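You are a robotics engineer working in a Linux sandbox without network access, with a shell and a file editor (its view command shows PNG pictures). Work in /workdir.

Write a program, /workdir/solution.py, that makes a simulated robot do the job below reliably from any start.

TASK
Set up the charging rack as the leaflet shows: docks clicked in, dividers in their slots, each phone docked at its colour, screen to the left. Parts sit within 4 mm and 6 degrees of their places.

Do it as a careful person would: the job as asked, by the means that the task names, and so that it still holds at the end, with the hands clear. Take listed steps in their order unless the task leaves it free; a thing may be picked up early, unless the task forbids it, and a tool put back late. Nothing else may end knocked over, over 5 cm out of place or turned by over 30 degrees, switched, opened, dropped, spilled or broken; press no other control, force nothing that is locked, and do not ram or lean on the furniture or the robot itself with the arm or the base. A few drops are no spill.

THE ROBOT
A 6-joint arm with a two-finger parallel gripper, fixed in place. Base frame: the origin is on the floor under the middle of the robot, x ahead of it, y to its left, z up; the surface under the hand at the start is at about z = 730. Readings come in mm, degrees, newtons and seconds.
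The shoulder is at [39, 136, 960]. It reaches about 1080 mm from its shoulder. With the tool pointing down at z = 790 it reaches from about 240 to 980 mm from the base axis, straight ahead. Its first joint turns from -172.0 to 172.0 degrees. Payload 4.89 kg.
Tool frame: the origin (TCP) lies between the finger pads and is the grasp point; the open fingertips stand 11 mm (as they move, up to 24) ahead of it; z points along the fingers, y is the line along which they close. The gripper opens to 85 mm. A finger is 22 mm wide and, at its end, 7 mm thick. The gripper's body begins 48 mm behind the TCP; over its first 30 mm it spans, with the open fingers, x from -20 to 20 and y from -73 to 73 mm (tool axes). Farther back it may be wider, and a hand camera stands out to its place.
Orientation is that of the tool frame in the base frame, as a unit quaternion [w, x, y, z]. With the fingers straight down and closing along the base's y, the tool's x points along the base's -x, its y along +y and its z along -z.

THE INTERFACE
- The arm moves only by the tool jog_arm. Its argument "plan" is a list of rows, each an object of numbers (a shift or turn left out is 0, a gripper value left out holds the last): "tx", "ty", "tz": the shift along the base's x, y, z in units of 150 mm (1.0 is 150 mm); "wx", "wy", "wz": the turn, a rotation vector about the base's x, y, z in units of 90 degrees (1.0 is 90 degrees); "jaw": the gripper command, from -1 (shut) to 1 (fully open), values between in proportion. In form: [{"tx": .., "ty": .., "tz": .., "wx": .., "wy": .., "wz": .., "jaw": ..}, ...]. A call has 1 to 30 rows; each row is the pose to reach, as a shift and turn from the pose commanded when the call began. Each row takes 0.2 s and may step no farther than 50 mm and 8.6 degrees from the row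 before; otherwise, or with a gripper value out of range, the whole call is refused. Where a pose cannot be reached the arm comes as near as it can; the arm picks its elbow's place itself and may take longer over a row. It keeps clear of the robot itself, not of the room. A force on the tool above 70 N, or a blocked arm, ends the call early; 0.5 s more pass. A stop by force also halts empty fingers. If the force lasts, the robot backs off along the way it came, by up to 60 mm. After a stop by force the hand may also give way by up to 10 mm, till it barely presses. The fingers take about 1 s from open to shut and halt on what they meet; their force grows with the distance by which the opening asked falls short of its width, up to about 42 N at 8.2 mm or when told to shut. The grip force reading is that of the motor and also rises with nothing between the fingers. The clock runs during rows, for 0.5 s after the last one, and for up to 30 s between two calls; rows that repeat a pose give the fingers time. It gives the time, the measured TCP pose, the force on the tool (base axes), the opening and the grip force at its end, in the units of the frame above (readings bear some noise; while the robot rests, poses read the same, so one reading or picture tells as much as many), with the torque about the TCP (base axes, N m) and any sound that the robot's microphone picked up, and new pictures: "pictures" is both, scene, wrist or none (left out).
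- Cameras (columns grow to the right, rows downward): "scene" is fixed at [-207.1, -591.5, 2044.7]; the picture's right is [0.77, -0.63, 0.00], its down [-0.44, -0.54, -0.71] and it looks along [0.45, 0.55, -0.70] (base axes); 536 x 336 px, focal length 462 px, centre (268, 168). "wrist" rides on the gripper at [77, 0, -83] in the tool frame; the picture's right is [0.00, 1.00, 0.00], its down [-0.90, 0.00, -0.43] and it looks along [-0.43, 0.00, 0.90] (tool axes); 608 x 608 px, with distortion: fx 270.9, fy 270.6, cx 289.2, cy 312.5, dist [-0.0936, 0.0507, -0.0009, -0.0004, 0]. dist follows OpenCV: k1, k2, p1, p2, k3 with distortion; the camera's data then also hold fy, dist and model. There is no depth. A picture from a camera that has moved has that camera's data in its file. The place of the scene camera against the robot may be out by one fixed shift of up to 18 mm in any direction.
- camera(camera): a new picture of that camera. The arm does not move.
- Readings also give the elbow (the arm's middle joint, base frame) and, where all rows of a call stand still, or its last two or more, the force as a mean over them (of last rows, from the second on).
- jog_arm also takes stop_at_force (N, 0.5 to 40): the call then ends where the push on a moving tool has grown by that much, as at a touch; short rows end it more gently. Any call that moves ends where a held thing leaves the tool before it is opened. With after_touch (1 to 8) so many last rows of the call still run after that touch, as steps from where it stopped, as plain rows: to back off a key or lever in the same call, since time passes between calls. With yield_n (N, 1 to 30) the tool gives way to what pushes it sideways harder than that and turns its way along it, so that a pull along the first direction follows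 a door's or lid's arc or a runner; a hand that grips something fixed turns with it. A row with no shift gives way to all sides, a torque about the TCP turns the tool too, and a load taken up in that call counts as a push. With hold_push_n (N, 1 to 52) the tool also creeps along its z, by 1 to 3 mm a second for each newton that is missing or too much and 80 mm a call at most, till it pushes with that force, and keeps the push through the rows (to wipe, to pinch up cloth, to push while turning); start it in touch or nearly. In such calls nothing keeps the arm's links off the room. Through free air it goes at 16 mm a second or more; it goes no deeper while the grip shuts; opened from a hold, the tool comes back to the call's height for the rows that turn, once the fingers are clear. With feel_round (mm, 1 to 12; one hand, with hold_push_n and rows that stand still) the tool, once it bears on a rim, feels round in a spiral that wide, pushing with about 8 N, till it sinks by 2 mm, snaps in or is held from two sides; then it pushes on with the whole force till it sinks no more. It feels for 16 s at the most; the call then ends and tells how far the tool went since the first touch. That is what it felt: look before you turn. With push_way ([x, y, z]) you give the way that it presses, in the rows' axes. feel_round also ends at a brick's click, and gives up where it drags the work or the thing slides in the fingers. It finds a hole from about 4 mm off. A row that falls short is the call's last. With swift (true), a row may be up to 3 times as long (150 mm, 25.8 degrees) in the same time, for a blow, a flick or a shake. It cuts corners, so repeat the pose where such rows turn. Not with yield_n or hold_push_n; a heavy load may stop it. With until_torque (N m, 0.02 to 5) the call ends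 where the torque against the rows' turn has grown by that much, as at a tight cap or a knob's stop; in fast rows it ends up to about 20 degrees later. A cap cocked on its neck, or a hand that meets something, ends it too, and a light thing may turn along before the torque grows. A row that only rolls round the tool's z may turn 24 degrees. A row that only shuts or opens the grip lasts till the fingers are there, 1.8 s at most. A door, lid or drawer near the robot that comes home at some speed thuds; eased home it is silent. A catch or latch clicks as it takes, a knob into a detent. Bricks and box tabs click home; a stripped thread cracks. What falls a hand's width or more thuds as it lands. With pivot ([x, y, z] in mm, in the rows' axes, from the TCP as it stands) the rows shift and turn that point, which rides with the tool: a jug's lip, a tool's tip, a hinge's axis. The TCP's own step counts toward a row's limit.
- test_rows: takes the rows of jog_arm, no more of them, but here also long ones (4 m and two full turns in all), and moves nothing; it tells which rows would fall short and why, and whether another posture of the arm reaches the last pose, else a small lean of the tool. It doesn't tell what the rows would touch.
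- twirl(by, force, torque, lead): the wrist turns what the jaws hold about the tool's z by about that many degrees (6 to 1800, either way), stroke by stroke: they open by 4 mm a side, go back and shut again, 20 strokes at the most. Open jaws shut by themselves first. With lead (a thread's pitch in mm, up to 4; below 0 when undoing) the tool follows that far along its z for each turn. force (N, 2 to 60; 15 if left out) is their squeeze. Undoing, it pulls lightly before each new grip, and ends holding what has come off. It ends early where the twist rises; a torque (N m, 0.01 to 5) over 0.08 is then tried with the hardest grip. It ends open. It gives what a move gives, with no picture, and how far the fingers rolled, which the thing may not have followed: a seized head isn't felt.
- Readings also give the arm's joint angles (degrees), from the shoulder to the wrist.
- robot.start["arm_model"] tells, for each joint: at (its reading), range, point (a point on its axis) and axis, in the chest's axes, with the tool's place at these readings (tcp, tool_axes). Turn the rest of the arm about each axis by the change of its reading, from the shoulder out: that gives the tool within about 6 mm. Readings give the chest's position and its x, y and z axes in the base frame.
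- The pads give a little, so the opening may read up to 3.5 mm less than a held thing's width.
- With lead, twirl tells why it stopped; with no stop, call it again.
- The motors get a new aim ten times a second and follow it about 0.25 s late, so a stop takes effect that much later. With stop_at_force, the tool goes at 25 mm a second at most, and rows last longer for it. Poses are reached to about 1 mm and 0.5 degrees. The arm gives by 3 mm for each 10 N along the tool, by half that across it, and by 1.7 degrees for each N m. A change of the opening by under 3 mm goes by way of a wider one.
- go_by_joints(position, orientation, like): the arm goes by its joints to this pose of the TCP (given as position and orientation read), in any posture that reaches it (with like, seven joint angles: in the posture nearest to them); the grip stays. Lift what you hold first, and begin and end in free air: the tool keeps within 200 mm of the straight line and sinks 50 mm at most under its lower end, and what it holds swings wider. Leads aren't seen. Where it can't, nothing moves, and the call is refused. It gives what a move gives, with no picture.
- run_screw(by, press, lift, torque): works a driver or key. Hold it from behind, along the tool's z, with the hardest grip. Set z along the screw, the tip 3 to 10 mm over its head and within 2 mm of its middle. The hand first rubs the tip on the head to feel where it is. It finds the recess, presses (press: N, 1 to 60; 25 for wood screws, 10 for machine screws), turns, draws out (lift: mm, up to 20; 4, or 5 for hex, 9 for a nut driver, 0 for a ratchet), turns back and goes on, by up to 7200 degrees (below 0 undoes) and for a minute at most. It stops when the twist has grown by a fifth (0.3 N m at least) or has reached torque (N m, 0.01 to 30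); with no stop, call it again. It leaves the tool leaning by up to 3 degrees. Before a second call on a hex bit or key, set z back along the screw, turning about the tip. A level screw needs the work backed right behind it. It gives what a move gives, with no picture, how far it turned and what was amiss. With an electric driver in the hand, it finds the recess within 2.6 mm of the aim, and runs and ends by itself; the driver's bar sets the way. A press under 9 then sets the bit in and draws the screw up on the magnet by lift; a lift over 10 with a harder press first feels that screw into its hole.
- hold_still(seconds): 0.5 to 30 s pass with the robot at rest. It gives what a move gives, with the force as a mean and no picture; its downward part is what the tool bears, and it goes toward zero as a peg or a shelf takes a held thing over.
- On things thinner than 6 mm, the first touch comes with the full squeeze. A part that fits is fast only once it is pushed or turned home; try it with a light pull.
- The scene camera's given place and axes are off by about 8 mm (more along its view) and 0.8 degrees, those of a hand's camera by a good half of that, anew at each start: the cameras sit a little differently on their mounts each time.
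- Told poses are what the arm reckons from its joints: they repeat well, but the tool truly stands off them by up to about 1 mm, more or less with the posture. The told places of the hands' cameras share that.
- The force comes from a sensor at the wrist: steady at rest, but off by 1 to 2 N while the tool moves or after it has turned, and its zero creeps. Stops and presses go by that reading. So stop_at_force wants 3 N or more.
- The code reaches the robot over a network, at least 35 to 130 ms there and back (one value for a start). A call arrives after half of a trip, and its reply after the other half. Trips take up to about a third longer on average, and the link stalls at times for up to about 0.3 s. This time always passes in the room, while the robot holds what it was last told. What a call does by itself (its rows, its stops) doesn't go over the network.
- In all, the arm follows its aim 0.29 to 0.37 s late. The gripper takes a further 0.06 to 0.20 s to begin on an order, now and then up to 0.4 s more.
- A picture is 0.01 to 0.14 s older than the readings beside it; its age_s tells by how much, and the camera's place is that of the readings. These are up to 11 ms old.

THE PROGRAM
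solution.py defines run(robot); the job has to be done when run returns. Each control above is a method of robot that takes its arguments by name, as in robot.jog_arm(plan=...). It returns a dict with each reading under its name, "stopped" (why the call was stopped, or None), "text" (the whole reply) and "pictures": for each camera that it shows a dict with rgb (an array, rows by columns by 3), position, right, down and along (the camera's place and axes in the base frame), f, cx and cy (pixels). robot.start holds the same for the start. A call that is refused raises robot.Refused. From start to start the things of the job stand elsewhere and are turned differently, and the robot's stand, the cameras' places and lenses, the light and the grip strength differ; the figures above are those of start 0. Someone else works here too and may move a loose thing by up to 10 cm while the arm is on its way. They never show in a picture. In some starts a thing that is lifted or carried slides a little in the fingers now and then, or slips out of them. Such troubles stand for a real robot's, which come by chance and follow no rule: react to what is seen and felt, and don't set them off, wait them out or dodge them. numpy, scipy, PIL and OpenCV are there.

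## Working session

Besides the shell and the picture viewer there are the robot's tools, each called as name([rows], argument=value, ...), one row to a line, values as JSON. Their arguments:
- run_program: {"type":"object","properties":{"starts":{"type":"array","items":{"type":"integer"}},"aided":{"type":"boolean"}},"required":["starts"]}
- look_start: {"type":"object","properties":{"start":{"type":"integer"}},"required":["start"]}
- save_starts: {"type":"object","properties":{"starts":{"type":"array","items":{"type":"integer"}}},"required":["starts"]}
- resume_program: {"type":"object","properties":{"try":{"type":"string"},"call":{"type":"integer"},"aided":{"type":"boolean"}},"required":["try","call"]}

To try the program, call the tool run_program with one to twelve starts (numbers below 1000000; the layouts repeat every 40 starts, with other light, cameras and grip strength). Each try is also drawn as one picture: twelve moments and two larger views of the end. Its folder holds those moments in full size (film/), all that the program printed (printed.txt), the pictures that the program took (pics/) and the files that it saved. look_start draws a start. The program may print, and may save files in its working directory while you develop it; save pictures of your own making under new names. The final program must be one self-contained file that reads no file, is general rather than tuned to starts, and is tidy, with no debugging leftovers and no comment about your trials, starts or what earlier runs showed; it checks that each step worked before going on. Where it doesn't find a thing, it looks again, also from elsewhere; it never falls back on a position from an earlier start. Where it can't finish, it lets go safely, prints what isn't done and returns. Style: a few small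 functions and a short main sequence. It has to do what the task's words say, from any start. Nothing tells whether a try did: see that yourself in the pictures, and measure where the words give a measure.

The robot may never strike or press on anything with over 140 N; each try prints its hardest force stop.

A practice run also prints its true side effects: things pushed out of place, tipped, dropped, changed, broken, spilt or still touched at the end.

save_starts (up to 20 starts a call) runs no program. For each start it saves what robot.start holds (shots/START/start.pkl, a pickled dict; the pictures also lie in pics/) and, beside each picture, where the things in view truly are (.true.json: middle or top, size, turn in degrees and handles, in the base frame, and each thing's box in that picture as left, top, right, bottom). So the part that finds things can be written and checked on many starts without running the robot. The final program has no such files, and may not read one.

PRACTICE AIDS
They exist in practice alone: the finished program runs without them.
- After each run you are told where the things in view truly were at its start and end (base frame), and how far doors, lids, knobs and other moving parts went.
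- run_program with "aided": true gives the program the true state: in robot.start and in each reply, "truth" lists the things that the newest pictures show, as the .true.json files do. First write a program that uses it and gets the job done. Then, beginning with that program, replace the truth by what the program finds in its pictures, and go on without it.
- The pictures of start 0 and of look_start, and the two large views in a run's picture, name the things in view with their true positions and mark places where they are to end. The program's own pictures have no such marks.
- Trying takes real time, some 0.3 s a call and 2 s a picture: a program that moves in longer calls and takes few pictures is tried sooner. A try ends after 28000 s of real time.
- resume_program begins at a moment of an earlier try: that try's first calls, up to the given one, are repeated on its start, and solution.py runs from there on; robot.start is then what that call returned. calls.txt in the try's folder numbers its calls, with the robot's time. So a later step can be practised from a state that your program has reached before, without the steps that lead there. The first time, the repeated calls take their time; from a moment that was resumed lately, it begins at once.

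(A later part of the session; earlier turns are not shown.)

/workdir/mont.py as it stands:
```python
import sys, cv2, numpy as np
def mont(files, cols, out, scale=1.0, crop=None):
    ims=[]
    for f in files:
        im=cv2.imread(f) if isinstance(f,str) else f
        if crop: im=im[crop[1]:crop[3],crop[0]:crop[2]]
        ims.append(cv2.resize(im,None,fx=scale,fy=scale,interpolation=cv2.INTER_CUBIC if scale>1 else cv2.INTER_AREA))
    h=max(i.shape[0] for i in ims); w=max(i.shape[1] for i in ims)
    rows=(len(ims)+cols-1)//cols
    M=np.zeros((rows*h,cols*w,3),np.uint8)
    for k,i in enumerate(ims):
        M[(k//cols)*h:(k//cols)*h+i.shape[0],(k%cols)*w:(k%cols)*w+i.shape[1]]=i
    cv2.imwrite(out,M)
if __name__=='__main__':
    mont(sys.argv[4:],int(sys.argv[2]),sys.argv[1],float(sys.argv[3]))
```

```bash
cd /workdir; python3 -c "
import json,pickle
for s in range(20,40):
    T={}
    for c in ['scene','wrist']:
        d=json.load(open(f'shots/{s}/pics/000_{c}.true.json'))
        for t in d['things']:
            T[(t['name'],tuple(t['centre']))]=t
    st=pickle.load(open(f'shots/{s}/start.pkl','rb'))
    print(s,st['position'],'docks',[(t['centre'],t['yaw'],t['tilt']) for t in T.values() if 'dock' in t['name']][:2])
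    dv=[(t['centre'],t['yaw']) for t in T.values() if 'divider' in t['name']]
    ph=sorted([(t['centre'],t['name'][6:-6],t['yaw']) for t in T.values() if 'phone' in t['name']])
    print('   div',len(dv),dv[:1],'   ph',ph[:1],''.join(p[1][0] for p in ph))
"
cat > solution.py <<'E'
import numpy as np
from scipy.spatial.transform import Rotation as Rot
DOWN = np.array([[-1,0,0],[0,1,0],[0,0,-1.]])
class Arm:
    def __init__(s, robot):
        s.r=robot; s.last=robot.start
        s.p=np.array(robot.start['position'],float)
        q=robot.start['orientation']; s.R=Rot.from_quat([q[1],q[2],q[3],q[0]]).as_matrix()
    def go(s,p,R,pic='wrist',jaw=None):
        d=np.array(p,float)-s.p; w=Rot.from_matrix(R@s.R.T).as_rotvec(degrees=True)
        n=int(max(np.linalg.norm(d)/40,np.linalg.norm(w)/8,1))+1
        rows=[]
        for k in range(1,n+1):
            t=k/n
            rows.append(dict(tx=d[0]*t/150,ty=d[1]*t/150,tz=d[2]*t/150,wx=w[0]*t/90,wy=w[1]*t/90,wz=w[2]*t/90))
            if jaw is not None: rows[-1]['jaw']=jaw
        rows+= [rows[-1]]*2
        s.last=s.r.jog_arm(plan=rows,pictures=pic)
        s.p=np.array(p,float); s.R=R
        print(s.last['text'])
def ori(yaw=0,pitch=0):
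    return Rot.from_euler('z',yaw,degrees=True).as_matrix()@Rot.from_euler('y',-pitch,degrees=True).as_matrix()@DOWN
def run(robot):
    a=Arm(robot)
    print(robot.start.get('truth'))
    a.go([700,290,1050],ori(0,40))
    a.go([760,340,980],ori(0,30))
    a.go([760,220,980],ori(0,30))
    a.go([800,380,920],ori(0,20))
    a.go([800,280,920],ori(0,20))
    a.go([800,200,920],ori(0,20))
    a.go([700,280,900],ori(0,0))
    a.go([700,280,830],ori(0,0))
    a.go([640,280,830],ori(0,0))
    a.go([600,280,800],ori(0,0))
    a.go([750,280,830],ori(0,0))
    a.go([750,150,850],ori(0,0),pic='both')
E
```

```text
20 [423.8, -170.0, 976.0] docks [([859.0, 362.0, 750.0], 25.0, 25), ([848.0, 282.0, 756.0], -94.0, 0)]
   div 7 [([729.0, -43.0, 766.0], -24.0)]    ph [([646.0, 549.0, 796.0], 'blue', -13.0)] byprwg
21 [217.4, 515.5, 995.1] docks [([779.0, 574.0, 756.0], -88.0, 0), ([780.0, 524.0, 756.0], -88.0, 0)]
   div 7 [([559.0, 26.0, 766.0], 21.0)]    ph [([553.0, 645.0, 796.0], 'blue', 4.0)] byprwg
22 [442.4, 230.4, 975.4] docks [([831.0, 480.0, 747.0], 77.0, 0), ([791.0, 354.0, 756.0], -86.0, 0)]
   div 7 [([667.0, -45.0, 766.0], 13.0)]    ph [([675.0, 548.0, 796.0], 'blue', 3.0)] byprwg
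23 [536.6, 114.3, 1063.3] docks [([897.0, 477.0, 756.0], -93.0, 0), ([895.0, 427.0, 756.0], -93.0, 0)]
   div 7 [([601.0, 61.0, 766.0], 21.0)]    ph [([643.0, 579.0, 796.0], 'blue', 26.0)] byprwg
24 [287.8, 416.8, 1028.0] docks [([729.0, 541.0, 748.0], -32.0, 22), ([717.0, 453.0, 756.0], -84.0, 0)]
   div 7 [([577.0, 40.0, 766.0], 25.0)]    ph [([496.0, 636.0, 796.0], 'blue', 31.0)] byprwg
25 [559.8, 24.6, 1019.6] docks [([829.0, 525.0, 739.0], 73.0, 90), ([807.0, 433.0, 756.0], -90.0, 0)]
   div 7 [([660.0, 39.0, 766.0], -10.0)]    ph [([567.0, 587.0, 796.0], 'blue', 31.0)] byprwg
26 [541.2, -127.8, 1063.4] docks [([775.0, 476.0, 747.0], 145.0, 0), ([848.0, 392.0, 756.0], -84.0, 0)]
   div 7 [([687.0, 68.0, 766.0], -28.0)]    ph [([633.0, 634.0, 796.0], 'blue', -13.0)] byprwg
27 [559.7, 38.0, 1079.0] docks [([609.0, 593.0, 747.0], 91.0, 0), ([704.0, 424.0, 756.0], -73.0, 0)]
   div 7 [([559.0, 85.0, 766.0], 8.0)]    ph [([468.0, 674.0, 796.0], 'blue', 9.0)] byprwg
28 [302.1, 479.7, 975.4] docks [([758.0, 480.0, 747.0], 103.0, 0), ([719.0, 379.0, 756.0], -88.0, 0)]
   div 7 [([559.0, 82.0, 766.0], 6.0)]    ph [([564.0, 597.0, 796.0], 'blue', -11.0)] byprwg
29 [425.5, 243.2, 1016.6] docks [([725.0, 537.0, 747.0], -123.0, 0), ([681.0, 416.0, 756.0], -91.0, 0)]
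   div 7 [([567.0, 22.0, 766.0], -9.0)]    ph [([441.0, 640.0, 796.0], 'blue', -16.0)] byprwg
30 [613.7, 140.8, 981.4] docks [([666.0, 410.0, 748.0], 32.0, 20), ([704.0, 327.0, 756.0], -78.0, 0)]
   div 7 [([516.0, -12.0, 766.0], -12.0)]    ph [([466.0, 633.0, 796.0], 'blue', -21.0)] byprwg
31 [550.4, -20.9, 1071.6] docks [([840.0, 612.0, 750.0], -162.0, 23), ([829.0, 529.0, 756.0], -84.0, 0)]
   div 7 [([666.0, 95.0, 766.0], 14.0)]    ph [([550.0, 638.0, 796.0], 'blue', 25.0)] byprwg
32 [427.0, 336.2, 1015.2] docks [([786.0, 453.0, 747.0], -31.0, 0), ([865.0, 455.0, 756.0], -96.0, 0)]
   div 7 [([646.0, 116.0, 766.0], -3.0)]    ph [([564.0, 631.0, 796.0], 'blue', 14.0)] byprwg
33 [409.8, 206.5, 1034.1] docks [([722.0, 456.0, 756.0], -91.0, 0), ([764.0, 425.0, 751.0], 89.0, 26)]
   div 7 [([615.0, 24.0, 766.0], -9.0)]    ph [([595.0, 571.0, 796.0], 'blue', -3.0)] byprwg
34 [234.0, 496.1, 1003.0] docks [([752.0, 402.0, 747.0], 60.0, 0), ([740.0, 267.0, 756.0], -109.0, 0)]
   div 7 [([463.0, -47.0, 766.0], 11.0)]    ph [([497.0, 588.0, 796.0], 'blue', -12.0)] byprwg
35 [422.0, 250.7, 1034.0] docks [([759.0, 439.0, 747.0], -90.0, 0), ([760.0, 345.0, 756.0], -90.0, 0)]
   div 7 [([555.0, -5.0, 766.0], -21.0)]    ph [([554.0, 515.0, 796.0], 'blue', 20.0)] byprwg
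36 [525.9, 193.6, 979.8] docks [([696.0, 564.0, 748.0], -159.0, 20), ([708.0, 472.0, 756.0], -96.0, 0)]
   div 7 [([585.0, 78.0, 766.0], -13.0)]    ph [([467.0, 661.0, 796.0], 'blue', 22.0)] byprwg
37 [319.6, 467.4, 1053.9] docks [([789.0, 584.0, 747.0], 158.0, 0), ([897.0, 577.0, 739.0], 1.0, 90)]
   div 7 [([579.0, 100.0, 766.0], 15.0)]    ph [([548.0, 692.0, 796.0], 'blue', -5.0)] byprwg
38 [603.5, 127.3, 1037.9] docks [([799.0, 521.0, 756.0], -94.0, 0), ([795.0, 472.0, 756.0], -94.0, 0)]
   div 7 [([593.0, 45.0, 766.0], 17.0)]    ph [([556.0, 679.0, 796.0], 'blue', -23.0)] byprwg
39 [569.1, -148.7, 1058.4] docks [([747.0, 481.0, 747.0], 30.0, 0), ([668.0, 401.0, 756.0], -90.0, 0)]
   div 7 [([463.0, 31.0, 766.0], -2.0)]    ph [([605.0, 651.0, 796.0], 'blue', -15.0)] byprwg
```

run_program(starts=[0], aided=true)

```text
start 0: the program ran to its end; ended at 22 s after 12 calls; force stops 0; side effects: none; picture: runs/004_start0/film.png
truly, at the start (base frame, mm): black divider middle [496.0, 24.0, 766.0], turned -4.0 degrees; black divider middle [528.0, 21.0, 766.0], turned -4.0 degrees; black divider middle [560.0, 19.0, 766.0], turned -4.0 degrees; black divider middle [592.0, 17.0, 766.0], turned -4.0 degrees; black divider middle [624.0, 14.0, 766.0], turned -4.0 degrees; black divider middle [656.0, 12.0, 766.0], turned -4.0 degrees; black divider middle [688.0, 10.0, 766.0], turned -4.0 degrees; small red phone middle [612.0, 573.0, 796.0], turned -3.0 degrees; small blue phone middle [486.0, 580.0, 796.0], turned -3.0 degrees; small green phone middle [696.0, 569.0, 796.0], turned -3.0 degrees; small yellow phone middle [528.0, 578.0, 796.0], turned -3.0 degrees; small white phone middle [654.0, 571.0, 796.0], turned -3.0 degrees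; small purple phone middle [570.0, 576.0, 796.0], turned -3.0 degrees; white dock middle [611.0, 490.0, 747.0], turned -75.0 degrees; white dock middle [713.0, 348.0, 756.0], turned -89.0 degrees; white dock middle [714.0, 298.0, 756.0], turned -89.0 degrees
truly, at the end (base frame, mm): black divider middle [496.0, 24.0, 766.0], turned -4.0 degrees; black divider middle [528.0, 21.0, 766.0], turned -4.0 degrees; black divider middle [560.0, 19.0, 766.0], turned -4.0 degrees; black divider middle [592.0, 17.0, 766.0], turned -4.0 degrees; black divider middle [624.0, 14.0, 766.0], turned -4.0 degrees; black divider middle [656.0, 12.0, 766.0], turned -4.0 degrees; black divider middle [688.0, 10.0, 766.0], turned -4.0 degrees; white dock middle [713.0, 348.0, 756.0], turned -89.0 degrees; white dock middle [714.0, 298.0, 756.0], turned -89.0 degrees; white dock middle [715.0, 248.0, 756.0], turned -89.0 degrees; white dock middle [715.0, 198.0, 756.0], turned -89.0 degrees; white dock middle [714.0, 105.0, 747.0], turned -113.0 degrees; charging rack leaflet middle [899.0, 225.0, 863.0], turned -95.0 degrees; wooden dock holder middle [714.0, 273.0, 739.0], turned -89.0 degrees; wooden divider holder middle [592.0, 17.0, 739.0], turned -4.0 degrees; spot lamp middle [661.0, -180.0, 781.0], turned 0.0 degrees
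ger_gap: 85.2
grasp_force: 0.0
joint angles: [12.6, 33.2, 0.0, 83.0, 116.6, 90.0, 12.8]
elbow: [286.0, 58.0, 1314.9]
joints allow a turn about the tool's z of: [160.0, -180.0]
chest position: [0.1, -0.1, 959.8]
chest axes: [[1.0, 0.0, 0.0], [0.0, 1.0, 0.0], [0.0, 0.0, 1.0]]
time: 14.9
position: [700.4, 279.9, 829.8]
orientation: [0.003, 0.002, 1.0, 0.001]
ft_force: [0.2, -0.1, 0.0]
mean force: [0.77, 0.0, -0.08]
torque: [0.03, 0.04, 0.01]
finger_gap: 85.2
grasp_force: 0.0
joint angles: [12.6, 38.1, 0.0, 86.6, 125.0, 90.0, 12.8]
elbow: [314.0, 64.2, 1294.9]
joints allow a turn about the tool's z of: [160.0, -180.0]
chest position: [0.1, -0.1, 959.8]
chest axes: [[1.0, 0.0, 0.0], [0.0, 1.0, 0.0], [0.0, 0.0, 1.0]]
time: 16.4
position: [640.2, 279.8, 830.1]
orientation: [0.003, 0.002, 1.0, 0.001]
ft_force: [0.4, -0.1, -0.1]
mean force: [0.02, -0.03, 0.11]
torque: [0.03, 0.07, 0.0]
finger_gap: 85.2
grasp_force: 0.0
joint angles: [13.7, 32.1, 0.0, 97.3, 129.6, 90.0, 13.9]
elbow: [278.1, 60.0, 1320.0]
joints allow a turn about the tool's z of: [160.0, -180.0]
chest position: [0.1, -0.1, 959.8]
chest axes: [[1.0, 0.0, 0.0], [0.0, 1.0, 0.0], [0.0, 0.0, 1.0]]
time: 17.9
position: [600.1, 280.1, 800.1]
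orientation: [0.003, 0.002, 1.0, 0.001]
ft_force: [0.2, -0.1, 0.5]
mean force: [0.18, -0.14, 0.16]
torque: [0.02, 0.03, 0.0]
finger_gap: 85.2
grasp_force: 0.0
joint angles: [14.7, 31.2, 0.0, 104.9, 136.3, 90.0, 14.9]
elbow: [271.0, 62.2, 1324.0]
joints allow a turn about the tool's z of: [160.0, -190.0]
chest position: [0.1, -0.1, 959.8]
chest axes: [[1.0, 0.0, 0.0], [0.0, 1.0, 0.0], [0.0, 0.0, 1.0]]
time: 19.8
position: [750.0, 280.5, 829.9]
orientation: [0.0, 0.002, 1.0, 0.0]
ft_force: [0.2, -0.1, 0.3]
mean force: [0.73, -0.2, 0.36]
torque: [0.02, 0.05, 0.0]
finger_gap: 85.2
grasp_force: 0.1
joint angles: [11.8, 43.6, 0.0, 76.4, 120.0, 90.0, 11.9]
elbow: [344.9, 66.9, 1268.0]
joints allow a turn about the tool's z of: [160.0, -180.0]
chest position: [0.1, -0.1, 959.8]
chest axes: [[1.0, 0.0, 0.0], [0.0, 1.0, 0.0], [0.0, 0.0, 1.0]]
time: 21.7
position: [749.5, 150.3, 850.0]
orientation: [0.001, 0.002, 1.0, 0.0]
ft_force: [0.1, -0.1, -0.1]
mean force: [0.11, -0.38, 0.05]
torque: [0.01, 0.03, 0.01]
finger_gap: 85.2
grasp_force: 0.0
joint angles: [1.3, 37.5, 0.0, 84.1, 121.6, 90.0, 1.5]
elbow: [318.0, 13.1, 1297.0]
joints allow a turn about the tool's z of: [170.0, -170.0]
chest position: [0.1, -0.1, 959.8]
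chest axes: [[1.0, 0.0, 0.0], [0.0, 1.0, 0.0], [0.0, 0.0, 1.0]]
```

```bash
cd /workdir; ls runs/004_start0 runs/004_start0/pics; python3 mont.py tmp/a.png 2 1.5 runs/004_start0/pics/00{2,4,5,6}_wrist.png;  python3 mont.py tmp/b.png 2 1.5 runs/004_start0/pics/0{08,10,11,12}_wrist.png; cat runs/004_start0/calls.txt
```

```text
runs/004_start0:
calls.txt
film
film.png
pics
printed.txt
solution.py

runs/004_start0/pics:
000_scene.json
000_scene.png
000_wrist.json
000_wrist.png
001_wrist.json
001_wrist.png
002_wrist.json
002_wrist.png
003_wrist.json
003_wrist.png
005_wrist.json
005_wrist.png
006_wrist.json
006_wrist.png
007_wrist.json
007_wrist.png
009_wrist.json
009_wrist.png
010_wrist.json
010_wrist.png
011_wrist.json
011_wrist.png
012_wrist.json
012_wrist.png
014_wrist.json
014_wrist.png
015_scene.json
015_scene.png
015_wrist.json
015_wrist.png
1 2.3 s jog_arm
2 4.0 s jog_arm
3 6.0 s jog_arm
4 8.1 s jog_arm
5 9.8 s jog_arm
6 11.5 s jog_arm
7 13.4 s jog_arm
8 14.9 s jog_arm
9 16.4 s jog_arm
10 17.9 s jog_arm
11 19.8 s jog_arm
12 21.7 s jog_arm[ WARN:0@0.043] global loadsave.cpp:275 findDecoder imread_('runs/004_start0/pics/004_wrist.png'): can't open/read file: check file path/integrity
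Traceback (most recent call last):
  File "/workdir/mont.py", line 15, in <module>
    mont(sys.argv[4:],int(sys.argv[2]),sys.argv[1],float(sys.argv[3]))
    ~~~~^^^^^^^^^^^^^^^^^^^^^^^^^^^^^^^^^^^^^^^^^^^^^^^^^^^^^^^^^^^^^^
  File "/workdir/mont.py", line 7, in mont
    ims.append(cv2.resize(im,None,fx=scale,fy=scale,interpolation=cv2.INTER_CUBIC if scale>1 else cv2.INTER_AREA))
               ~~~~~~~~~~^^^^^^^^^^^^^^^^^^^^^^^^^^^^^^^^^^^^^^^^^^^^^^^^^^^^^^^^^^^^^^^^^^^^^^^^^^^^^^^^^^^^^^^^
cv2.error: OpenCV(4.12.0) /io/opencv/modules/imgproc/src/resize.cpp:4208: error: (-215:Assertion failed) !ssize.empty() in function 'resize'

[ WARN:0@0.009] global loadsave.cpp:275 findDecoder imread_('runs/004_start0/pics/008_wrist.png'): can't open/read file: check file path/integrity
Traceback (most recent call last):
  File "/workdir/mont.py", line 15, in <module>
    mont(sys.argv[4:],int(sys.argv[2]),sys.argv[1],float(sys.argv[3]))
    ~~~~^^^^^^^^^^^^^^^^^^^^^^^^^^^^^^^^^^^^^^^^^^^^^^^^^^^^^^^^^^^^^^
  File "/workdir/mont.py", line 7, in mont
    ims.append(cv2.resize(im,None,fx=scale,fy=scale,interpolation=cv2.INTER_CUBIC if scale>1 else cv2.INTER_AREA))
               ~~~~~~~~~~^^^^^^^^^^^^^^^^^^^^^^^^^^^^^^^^^^^^^^^^^^^^^^^^^^^^^^^^^^^^^^^^^^^^^^^^^^^^^^^^^^^^^^^^
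cv2.error: OpenCV(4.12.0) /io/opencv/modules/imgproc/src/resize.cpp:4208: error: (-215:Assertion failed) !ssize.empty() in function 'resize'
```

View /workdir/tmp/a.png

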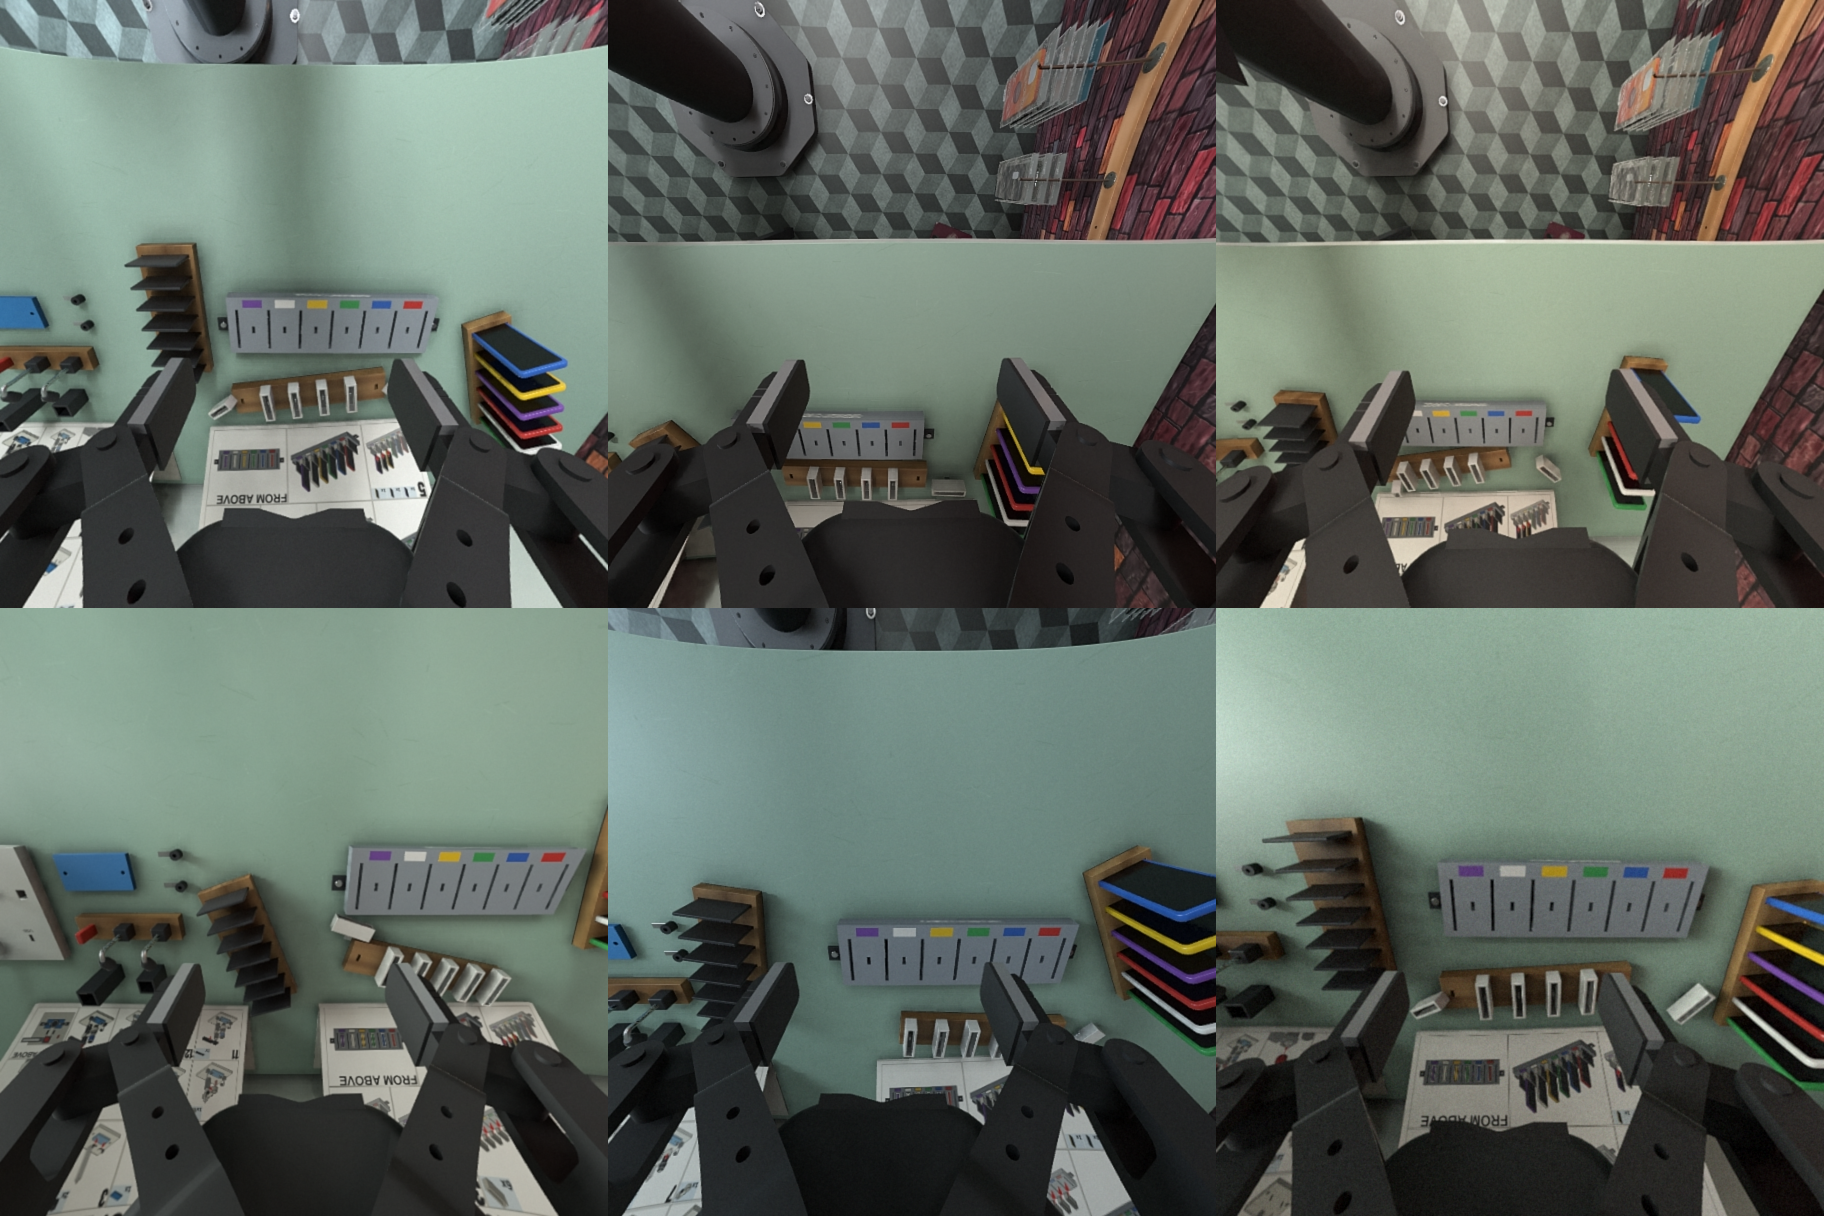

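View /workdir/tmp/b.png

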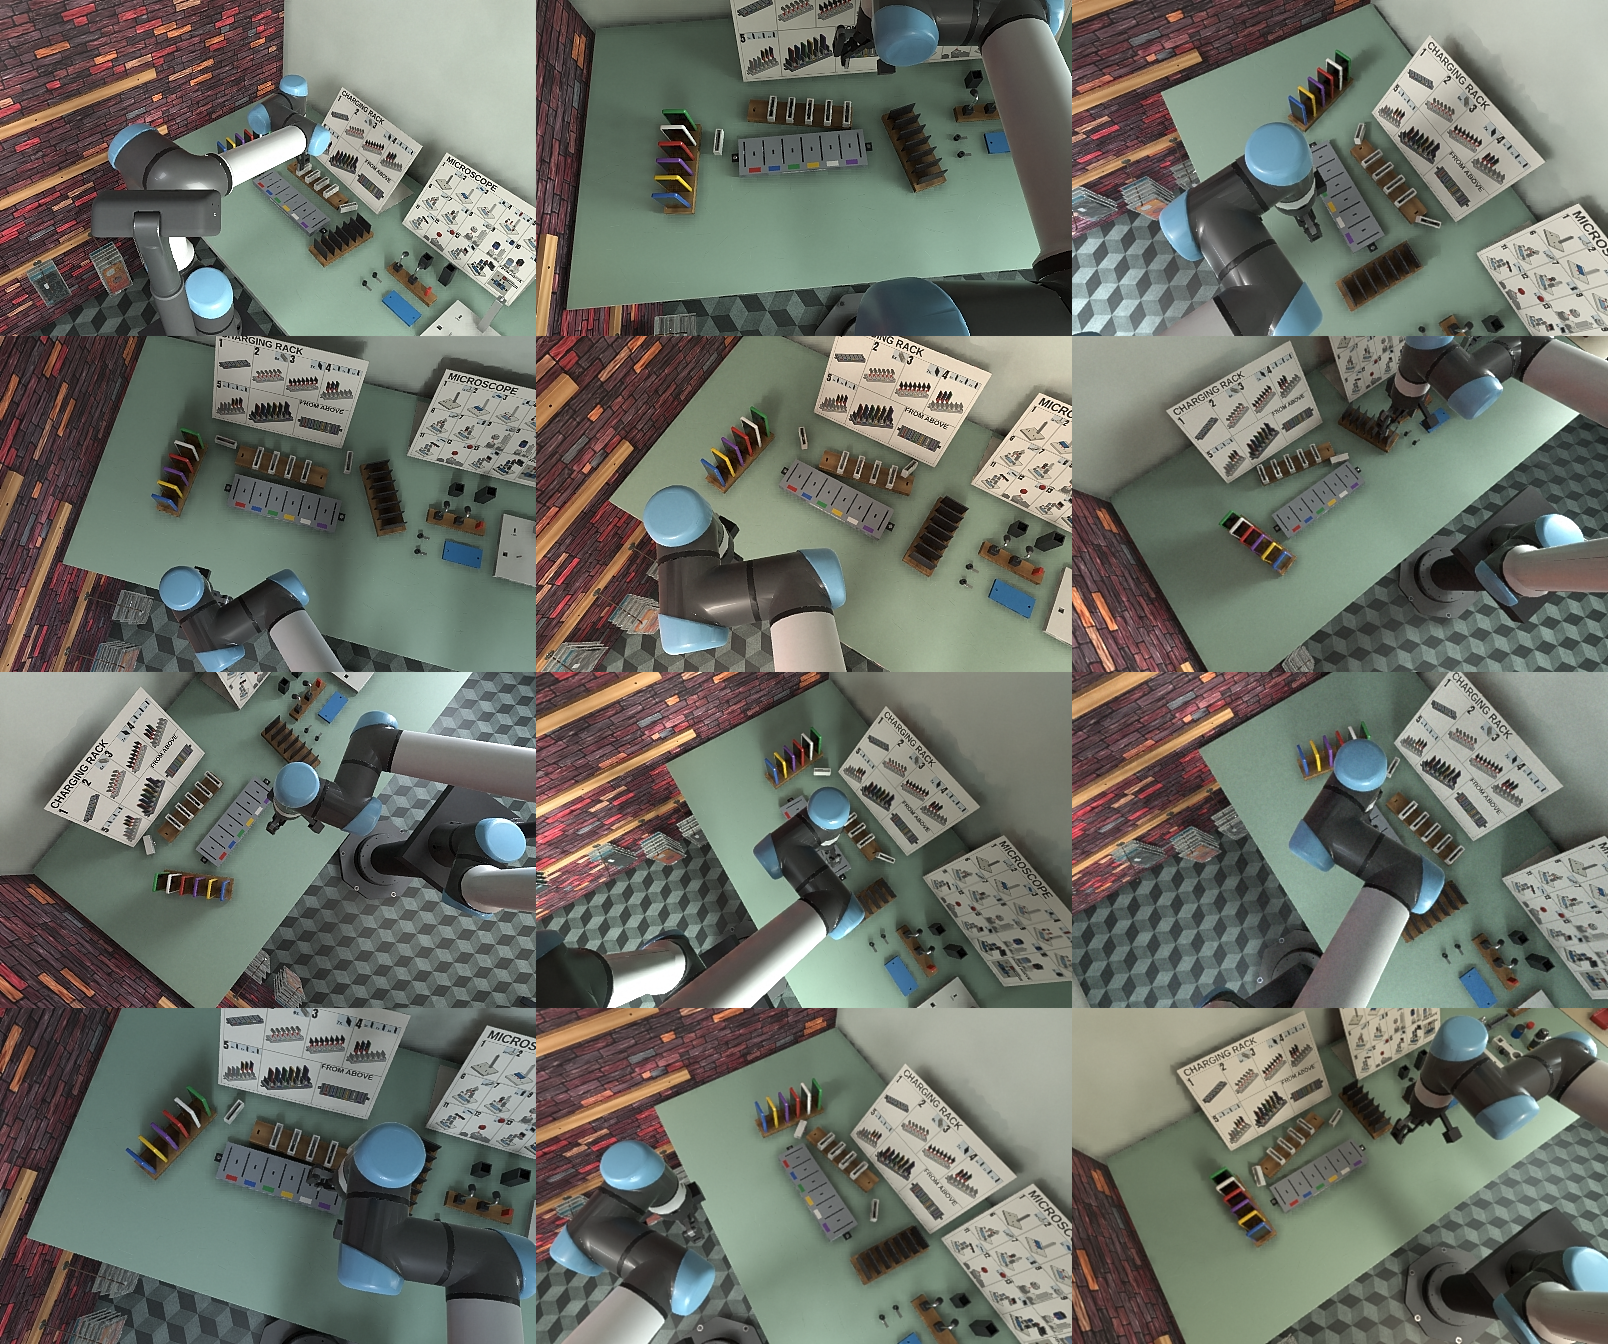

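View /workdir/runs/004_start0/film.png

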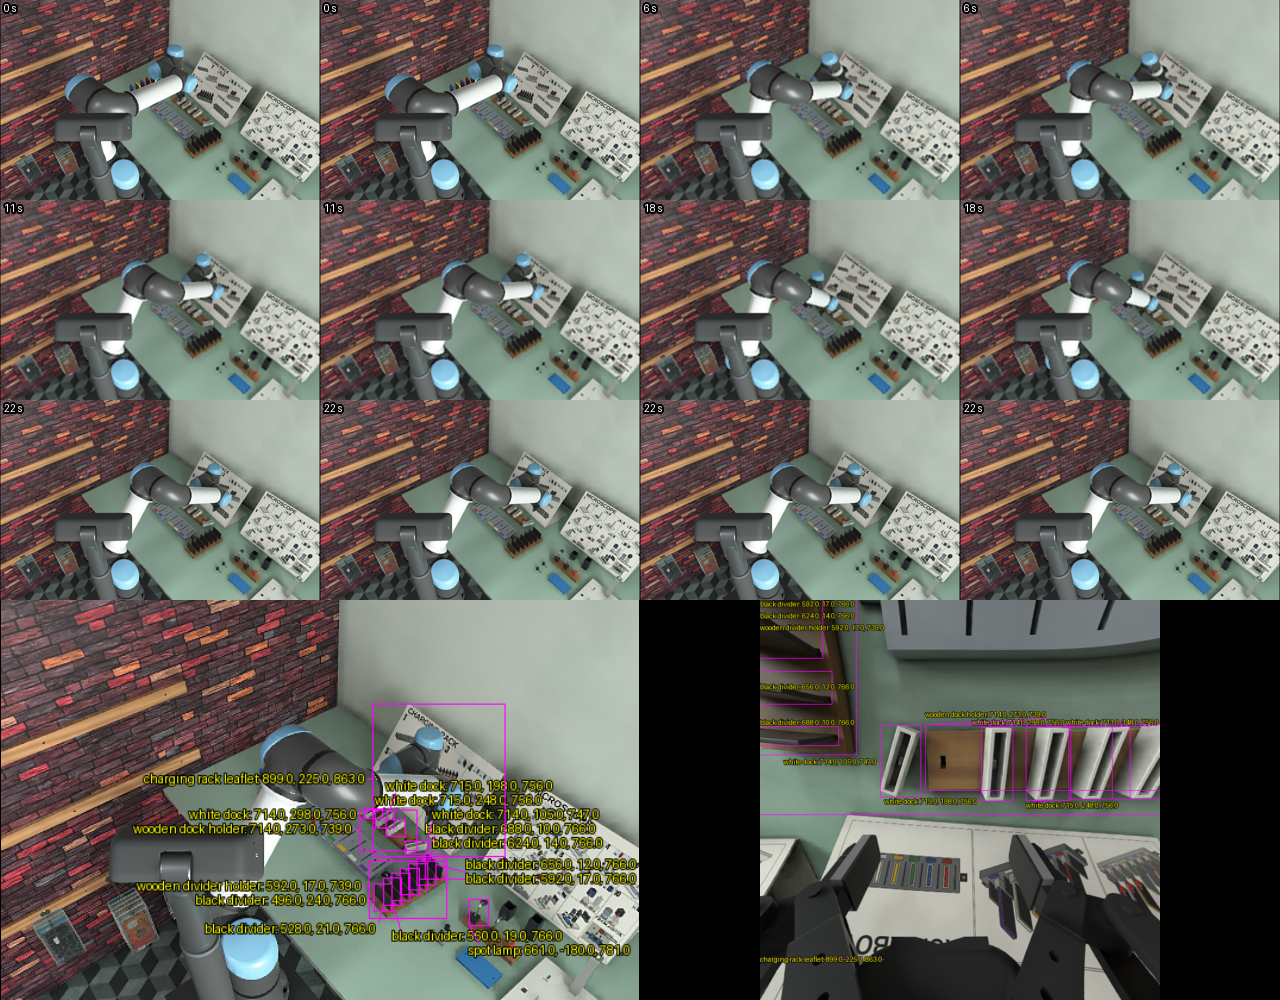

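```bash
cd /workdir; python3 -c "
import cv2
from mont import mont
mont([cv2.imread(f'runs/004_start0/pics/{k:03d}_wrist.png')[:520][::-1,::-1] for k in (2,3,5,7)],2,'tmp/a.png',1.5)
"
```

```text
(no output)
```

View /workdir/tmp/a.png

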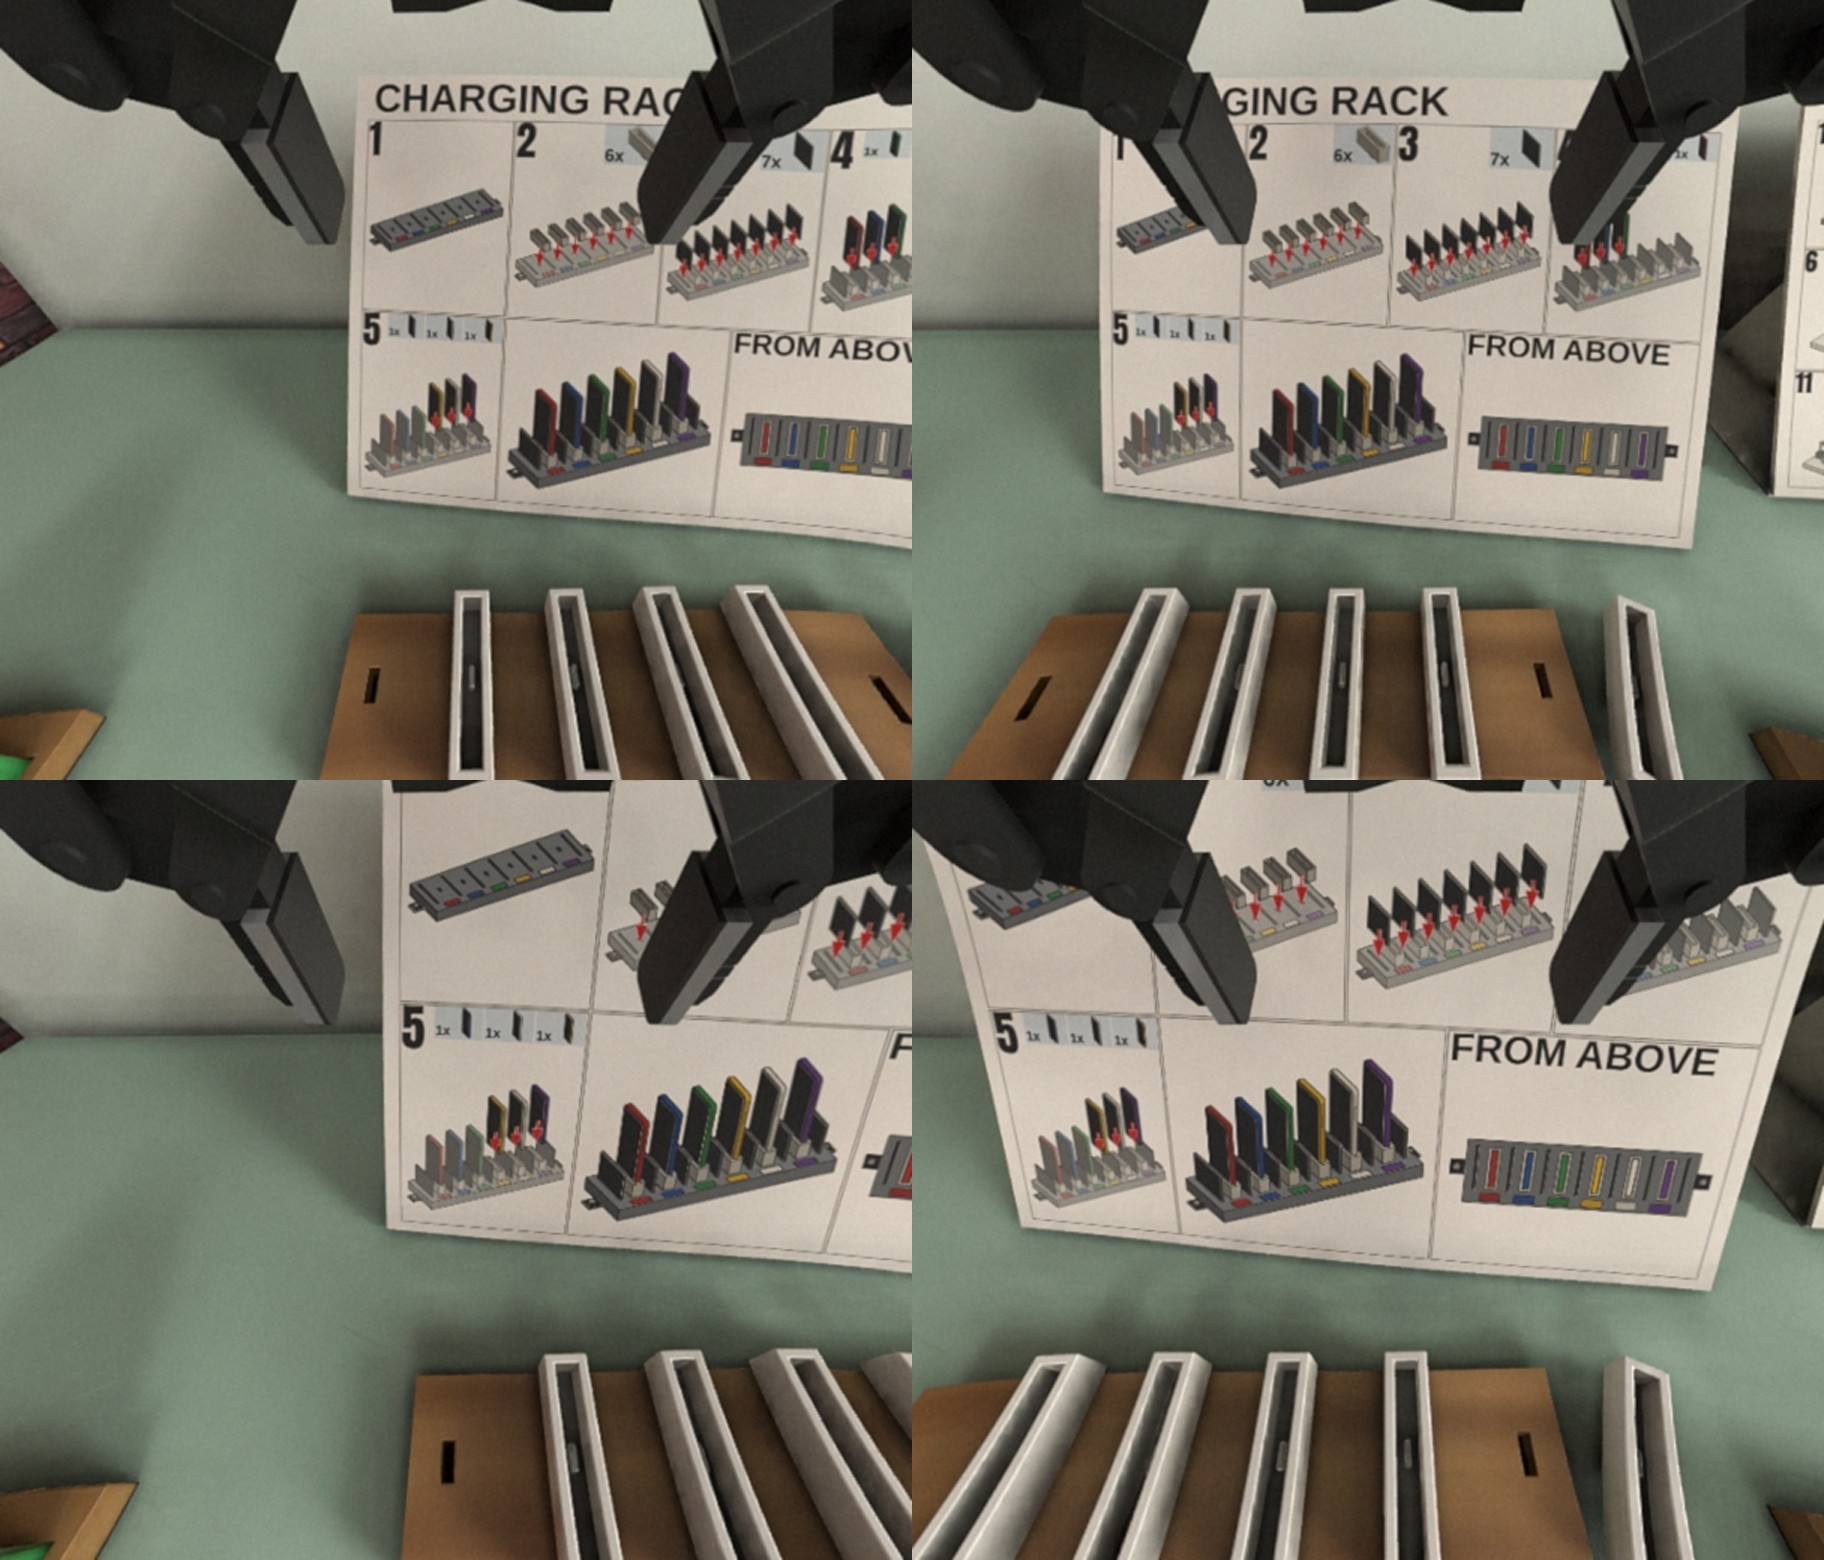

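```bash
cd /workdir; python3 -c "
import cv2
from mont import mont
mont([cv2.imread(f'runs/004_start0/pics/{k:03d}_wrist.png')[:420][::-1,::-1] for k in (10,11,12,15)],2,'tmp/a.png',1.5)
"; head -c 3000 runs/004_start0/printed.txt | tail -c 900
```

```text
: 0, 'foot_top_z': [739.0, 773.0]}, {'name': 'white dock', 'centre': [714.0, 298.0, 756.0], 'size': [18.0, 66.0, 34.0], 'yaw': -89.0, 'tilt': 0, 'foot_top_z': [739.0, 773.0]}]
time: 2.3
position: [699.3, 290.2, 1049.6]
orientation: [0.343, 0.001, 0.939, 0.0]
ft_force: [1.1, -0.5, 0.8]
mean force: [1.63, -0.08, 1.41]
torque: [0.07, 0.19, 0.06]
finger_gap: 85.2
grasp_force: 0.1
joint angles: [17.2, 17.6, 0.0, 101.9, 158.3, 101.0, 13.5]
elbow: [180.9, 45.0, 1365.0]
joints allow a turn about the tool's z of: [160.0, -180.0]
chest position: [0.1, -0.1, 959.8]
chest axes: [[1.0, 0.0, 0.0], [0.0, 1.0, 0.0], [0.0, 0.0, 1.0]]
time: 4.0
position: [759.8, 339.9, 979.7]
orientation: [0.26, 0.0, 0.966, -0.002]
ft_force: [0.9, -0.1, 0.7]
mean force: [1.59, 0.32, 0.32]
torque: [0.04, 0.16, 0.03]
finger_gap: 85.2
grasp_force: 0.0
joint angles: [19.0, 31.5, 0.0, 86.0, 146.2, 99.5, 16.5]
elbow: [267.8, 79
```

View /workdir/tmp/a.png

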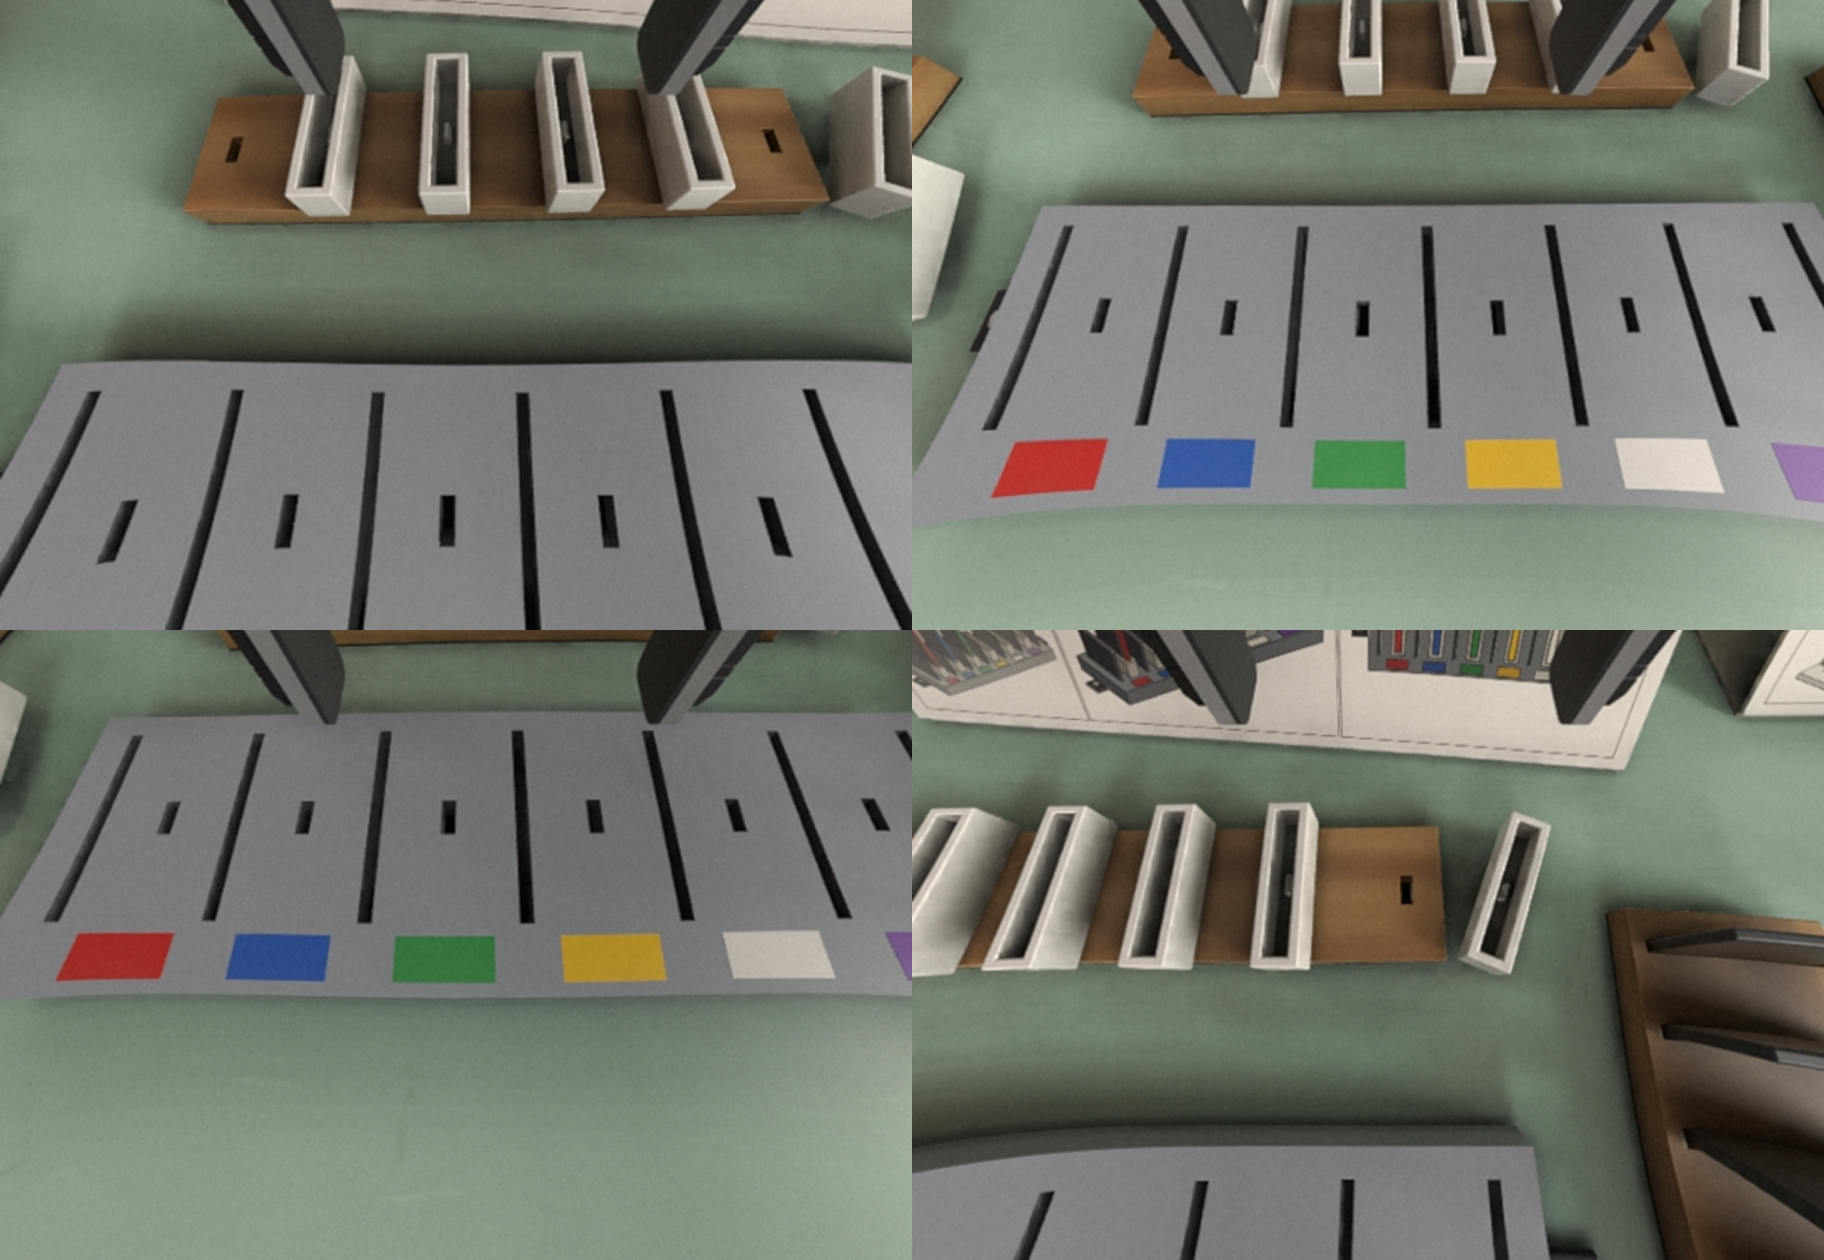

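```bash
cd /workdir; cat > solution.py <<'E'
import numpy as np, pickle, os
from scipy.spatial.transform import Rotation as Rot
DOWN = np.array([[-1,0,0],[0,1,0],[0,0,-1.]])
LOG=[]
class Arm:
    def __init__(s, robot):
        s.r=robot; s.last=robot.start
        s.p=np.array(robot.start['position'],float)
        q=robot.start['orientation']; s.R=Rot.from_quat([q[1],q[2],q[3],q[0]]).as_matrix()
    def go(s,p,R,pic='wrist',jaw=None):
        d=np.array(p,float)-s.p; w=Rot.from_matrix(R@s.R.T).as_rotvec(degrees=True)
        n=int(max(np.linalg.norm(d)/40,np.linalg.norm(w)/8,1))+1
        rows=[]
        for k in range(1,n+1):
            t=k/n
            rows.append(dict(tx=d[0]*t/150,ty=d[1]*t/150,tz=d[2]*t/150,wx=w[0]*t/90,wy=w[1]*t/90,wz=w[2]*t/90))
            if jaw is not None: rows[-1]['jaw']=jaw
        rows+= [rows[-1]]*2
        s.last=s.r.jog_arm(plan=rows,pictures=pic)
        s.p=np.array(p,float); s.R=R
        LOG.append(s.last)
def ori(yaw=0,pitch=0):
    return Rot.from_euler('z',yaw,degrees=True).as_matrix()@Rot.from_euler('y',-pitch,degrees=True).as_matrix()@DOWN
def run(robot):
    a=Arm(robot)
    print(os.getcwd(), os.listdir('.'))
    a.go([640,290,900],ori(0,0))
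    a.go([620,290,830],ori(0,0))
    a.go([600,290,860],ori(80,0))
    a.go([600,290,860],ori(0,25))
    a.go([600,290,860],ori(-80,0))
    a.go([600,290,860],ori(0,-20))
    a.go([600,490,900],ori(0,0))
    a.go([560,530,930],ori(60,10))
    a.go([600,560,930],ori(90,0))
    a.go([760,560,930],ori(90,0))
    a.go([640,490,880],ori(90,0))
    a.go([610,470,800],ori(90,30))
    a.go([600,300,900],ori(0,0))
    a.go([590,20,900],ori(-90,0))
    a.go([560,20,830],ori(-90,0))
    print(robot.test_rows(plan=[dict(tx=2.5,ty=3.5)]))
    pickle.dump(LOG,open('log.pkl','wb'))
    seen={}
    for l in LOG:
        for t in l['truth']: seen[(t['name'],tuple(t['centre']))]=t
    for t in seen.values():
        if 'phone' not in t['name'] or 'holder' in t['name']:
            if t['name']!='black divider': print(t)
E
```

```text
(no output)
```

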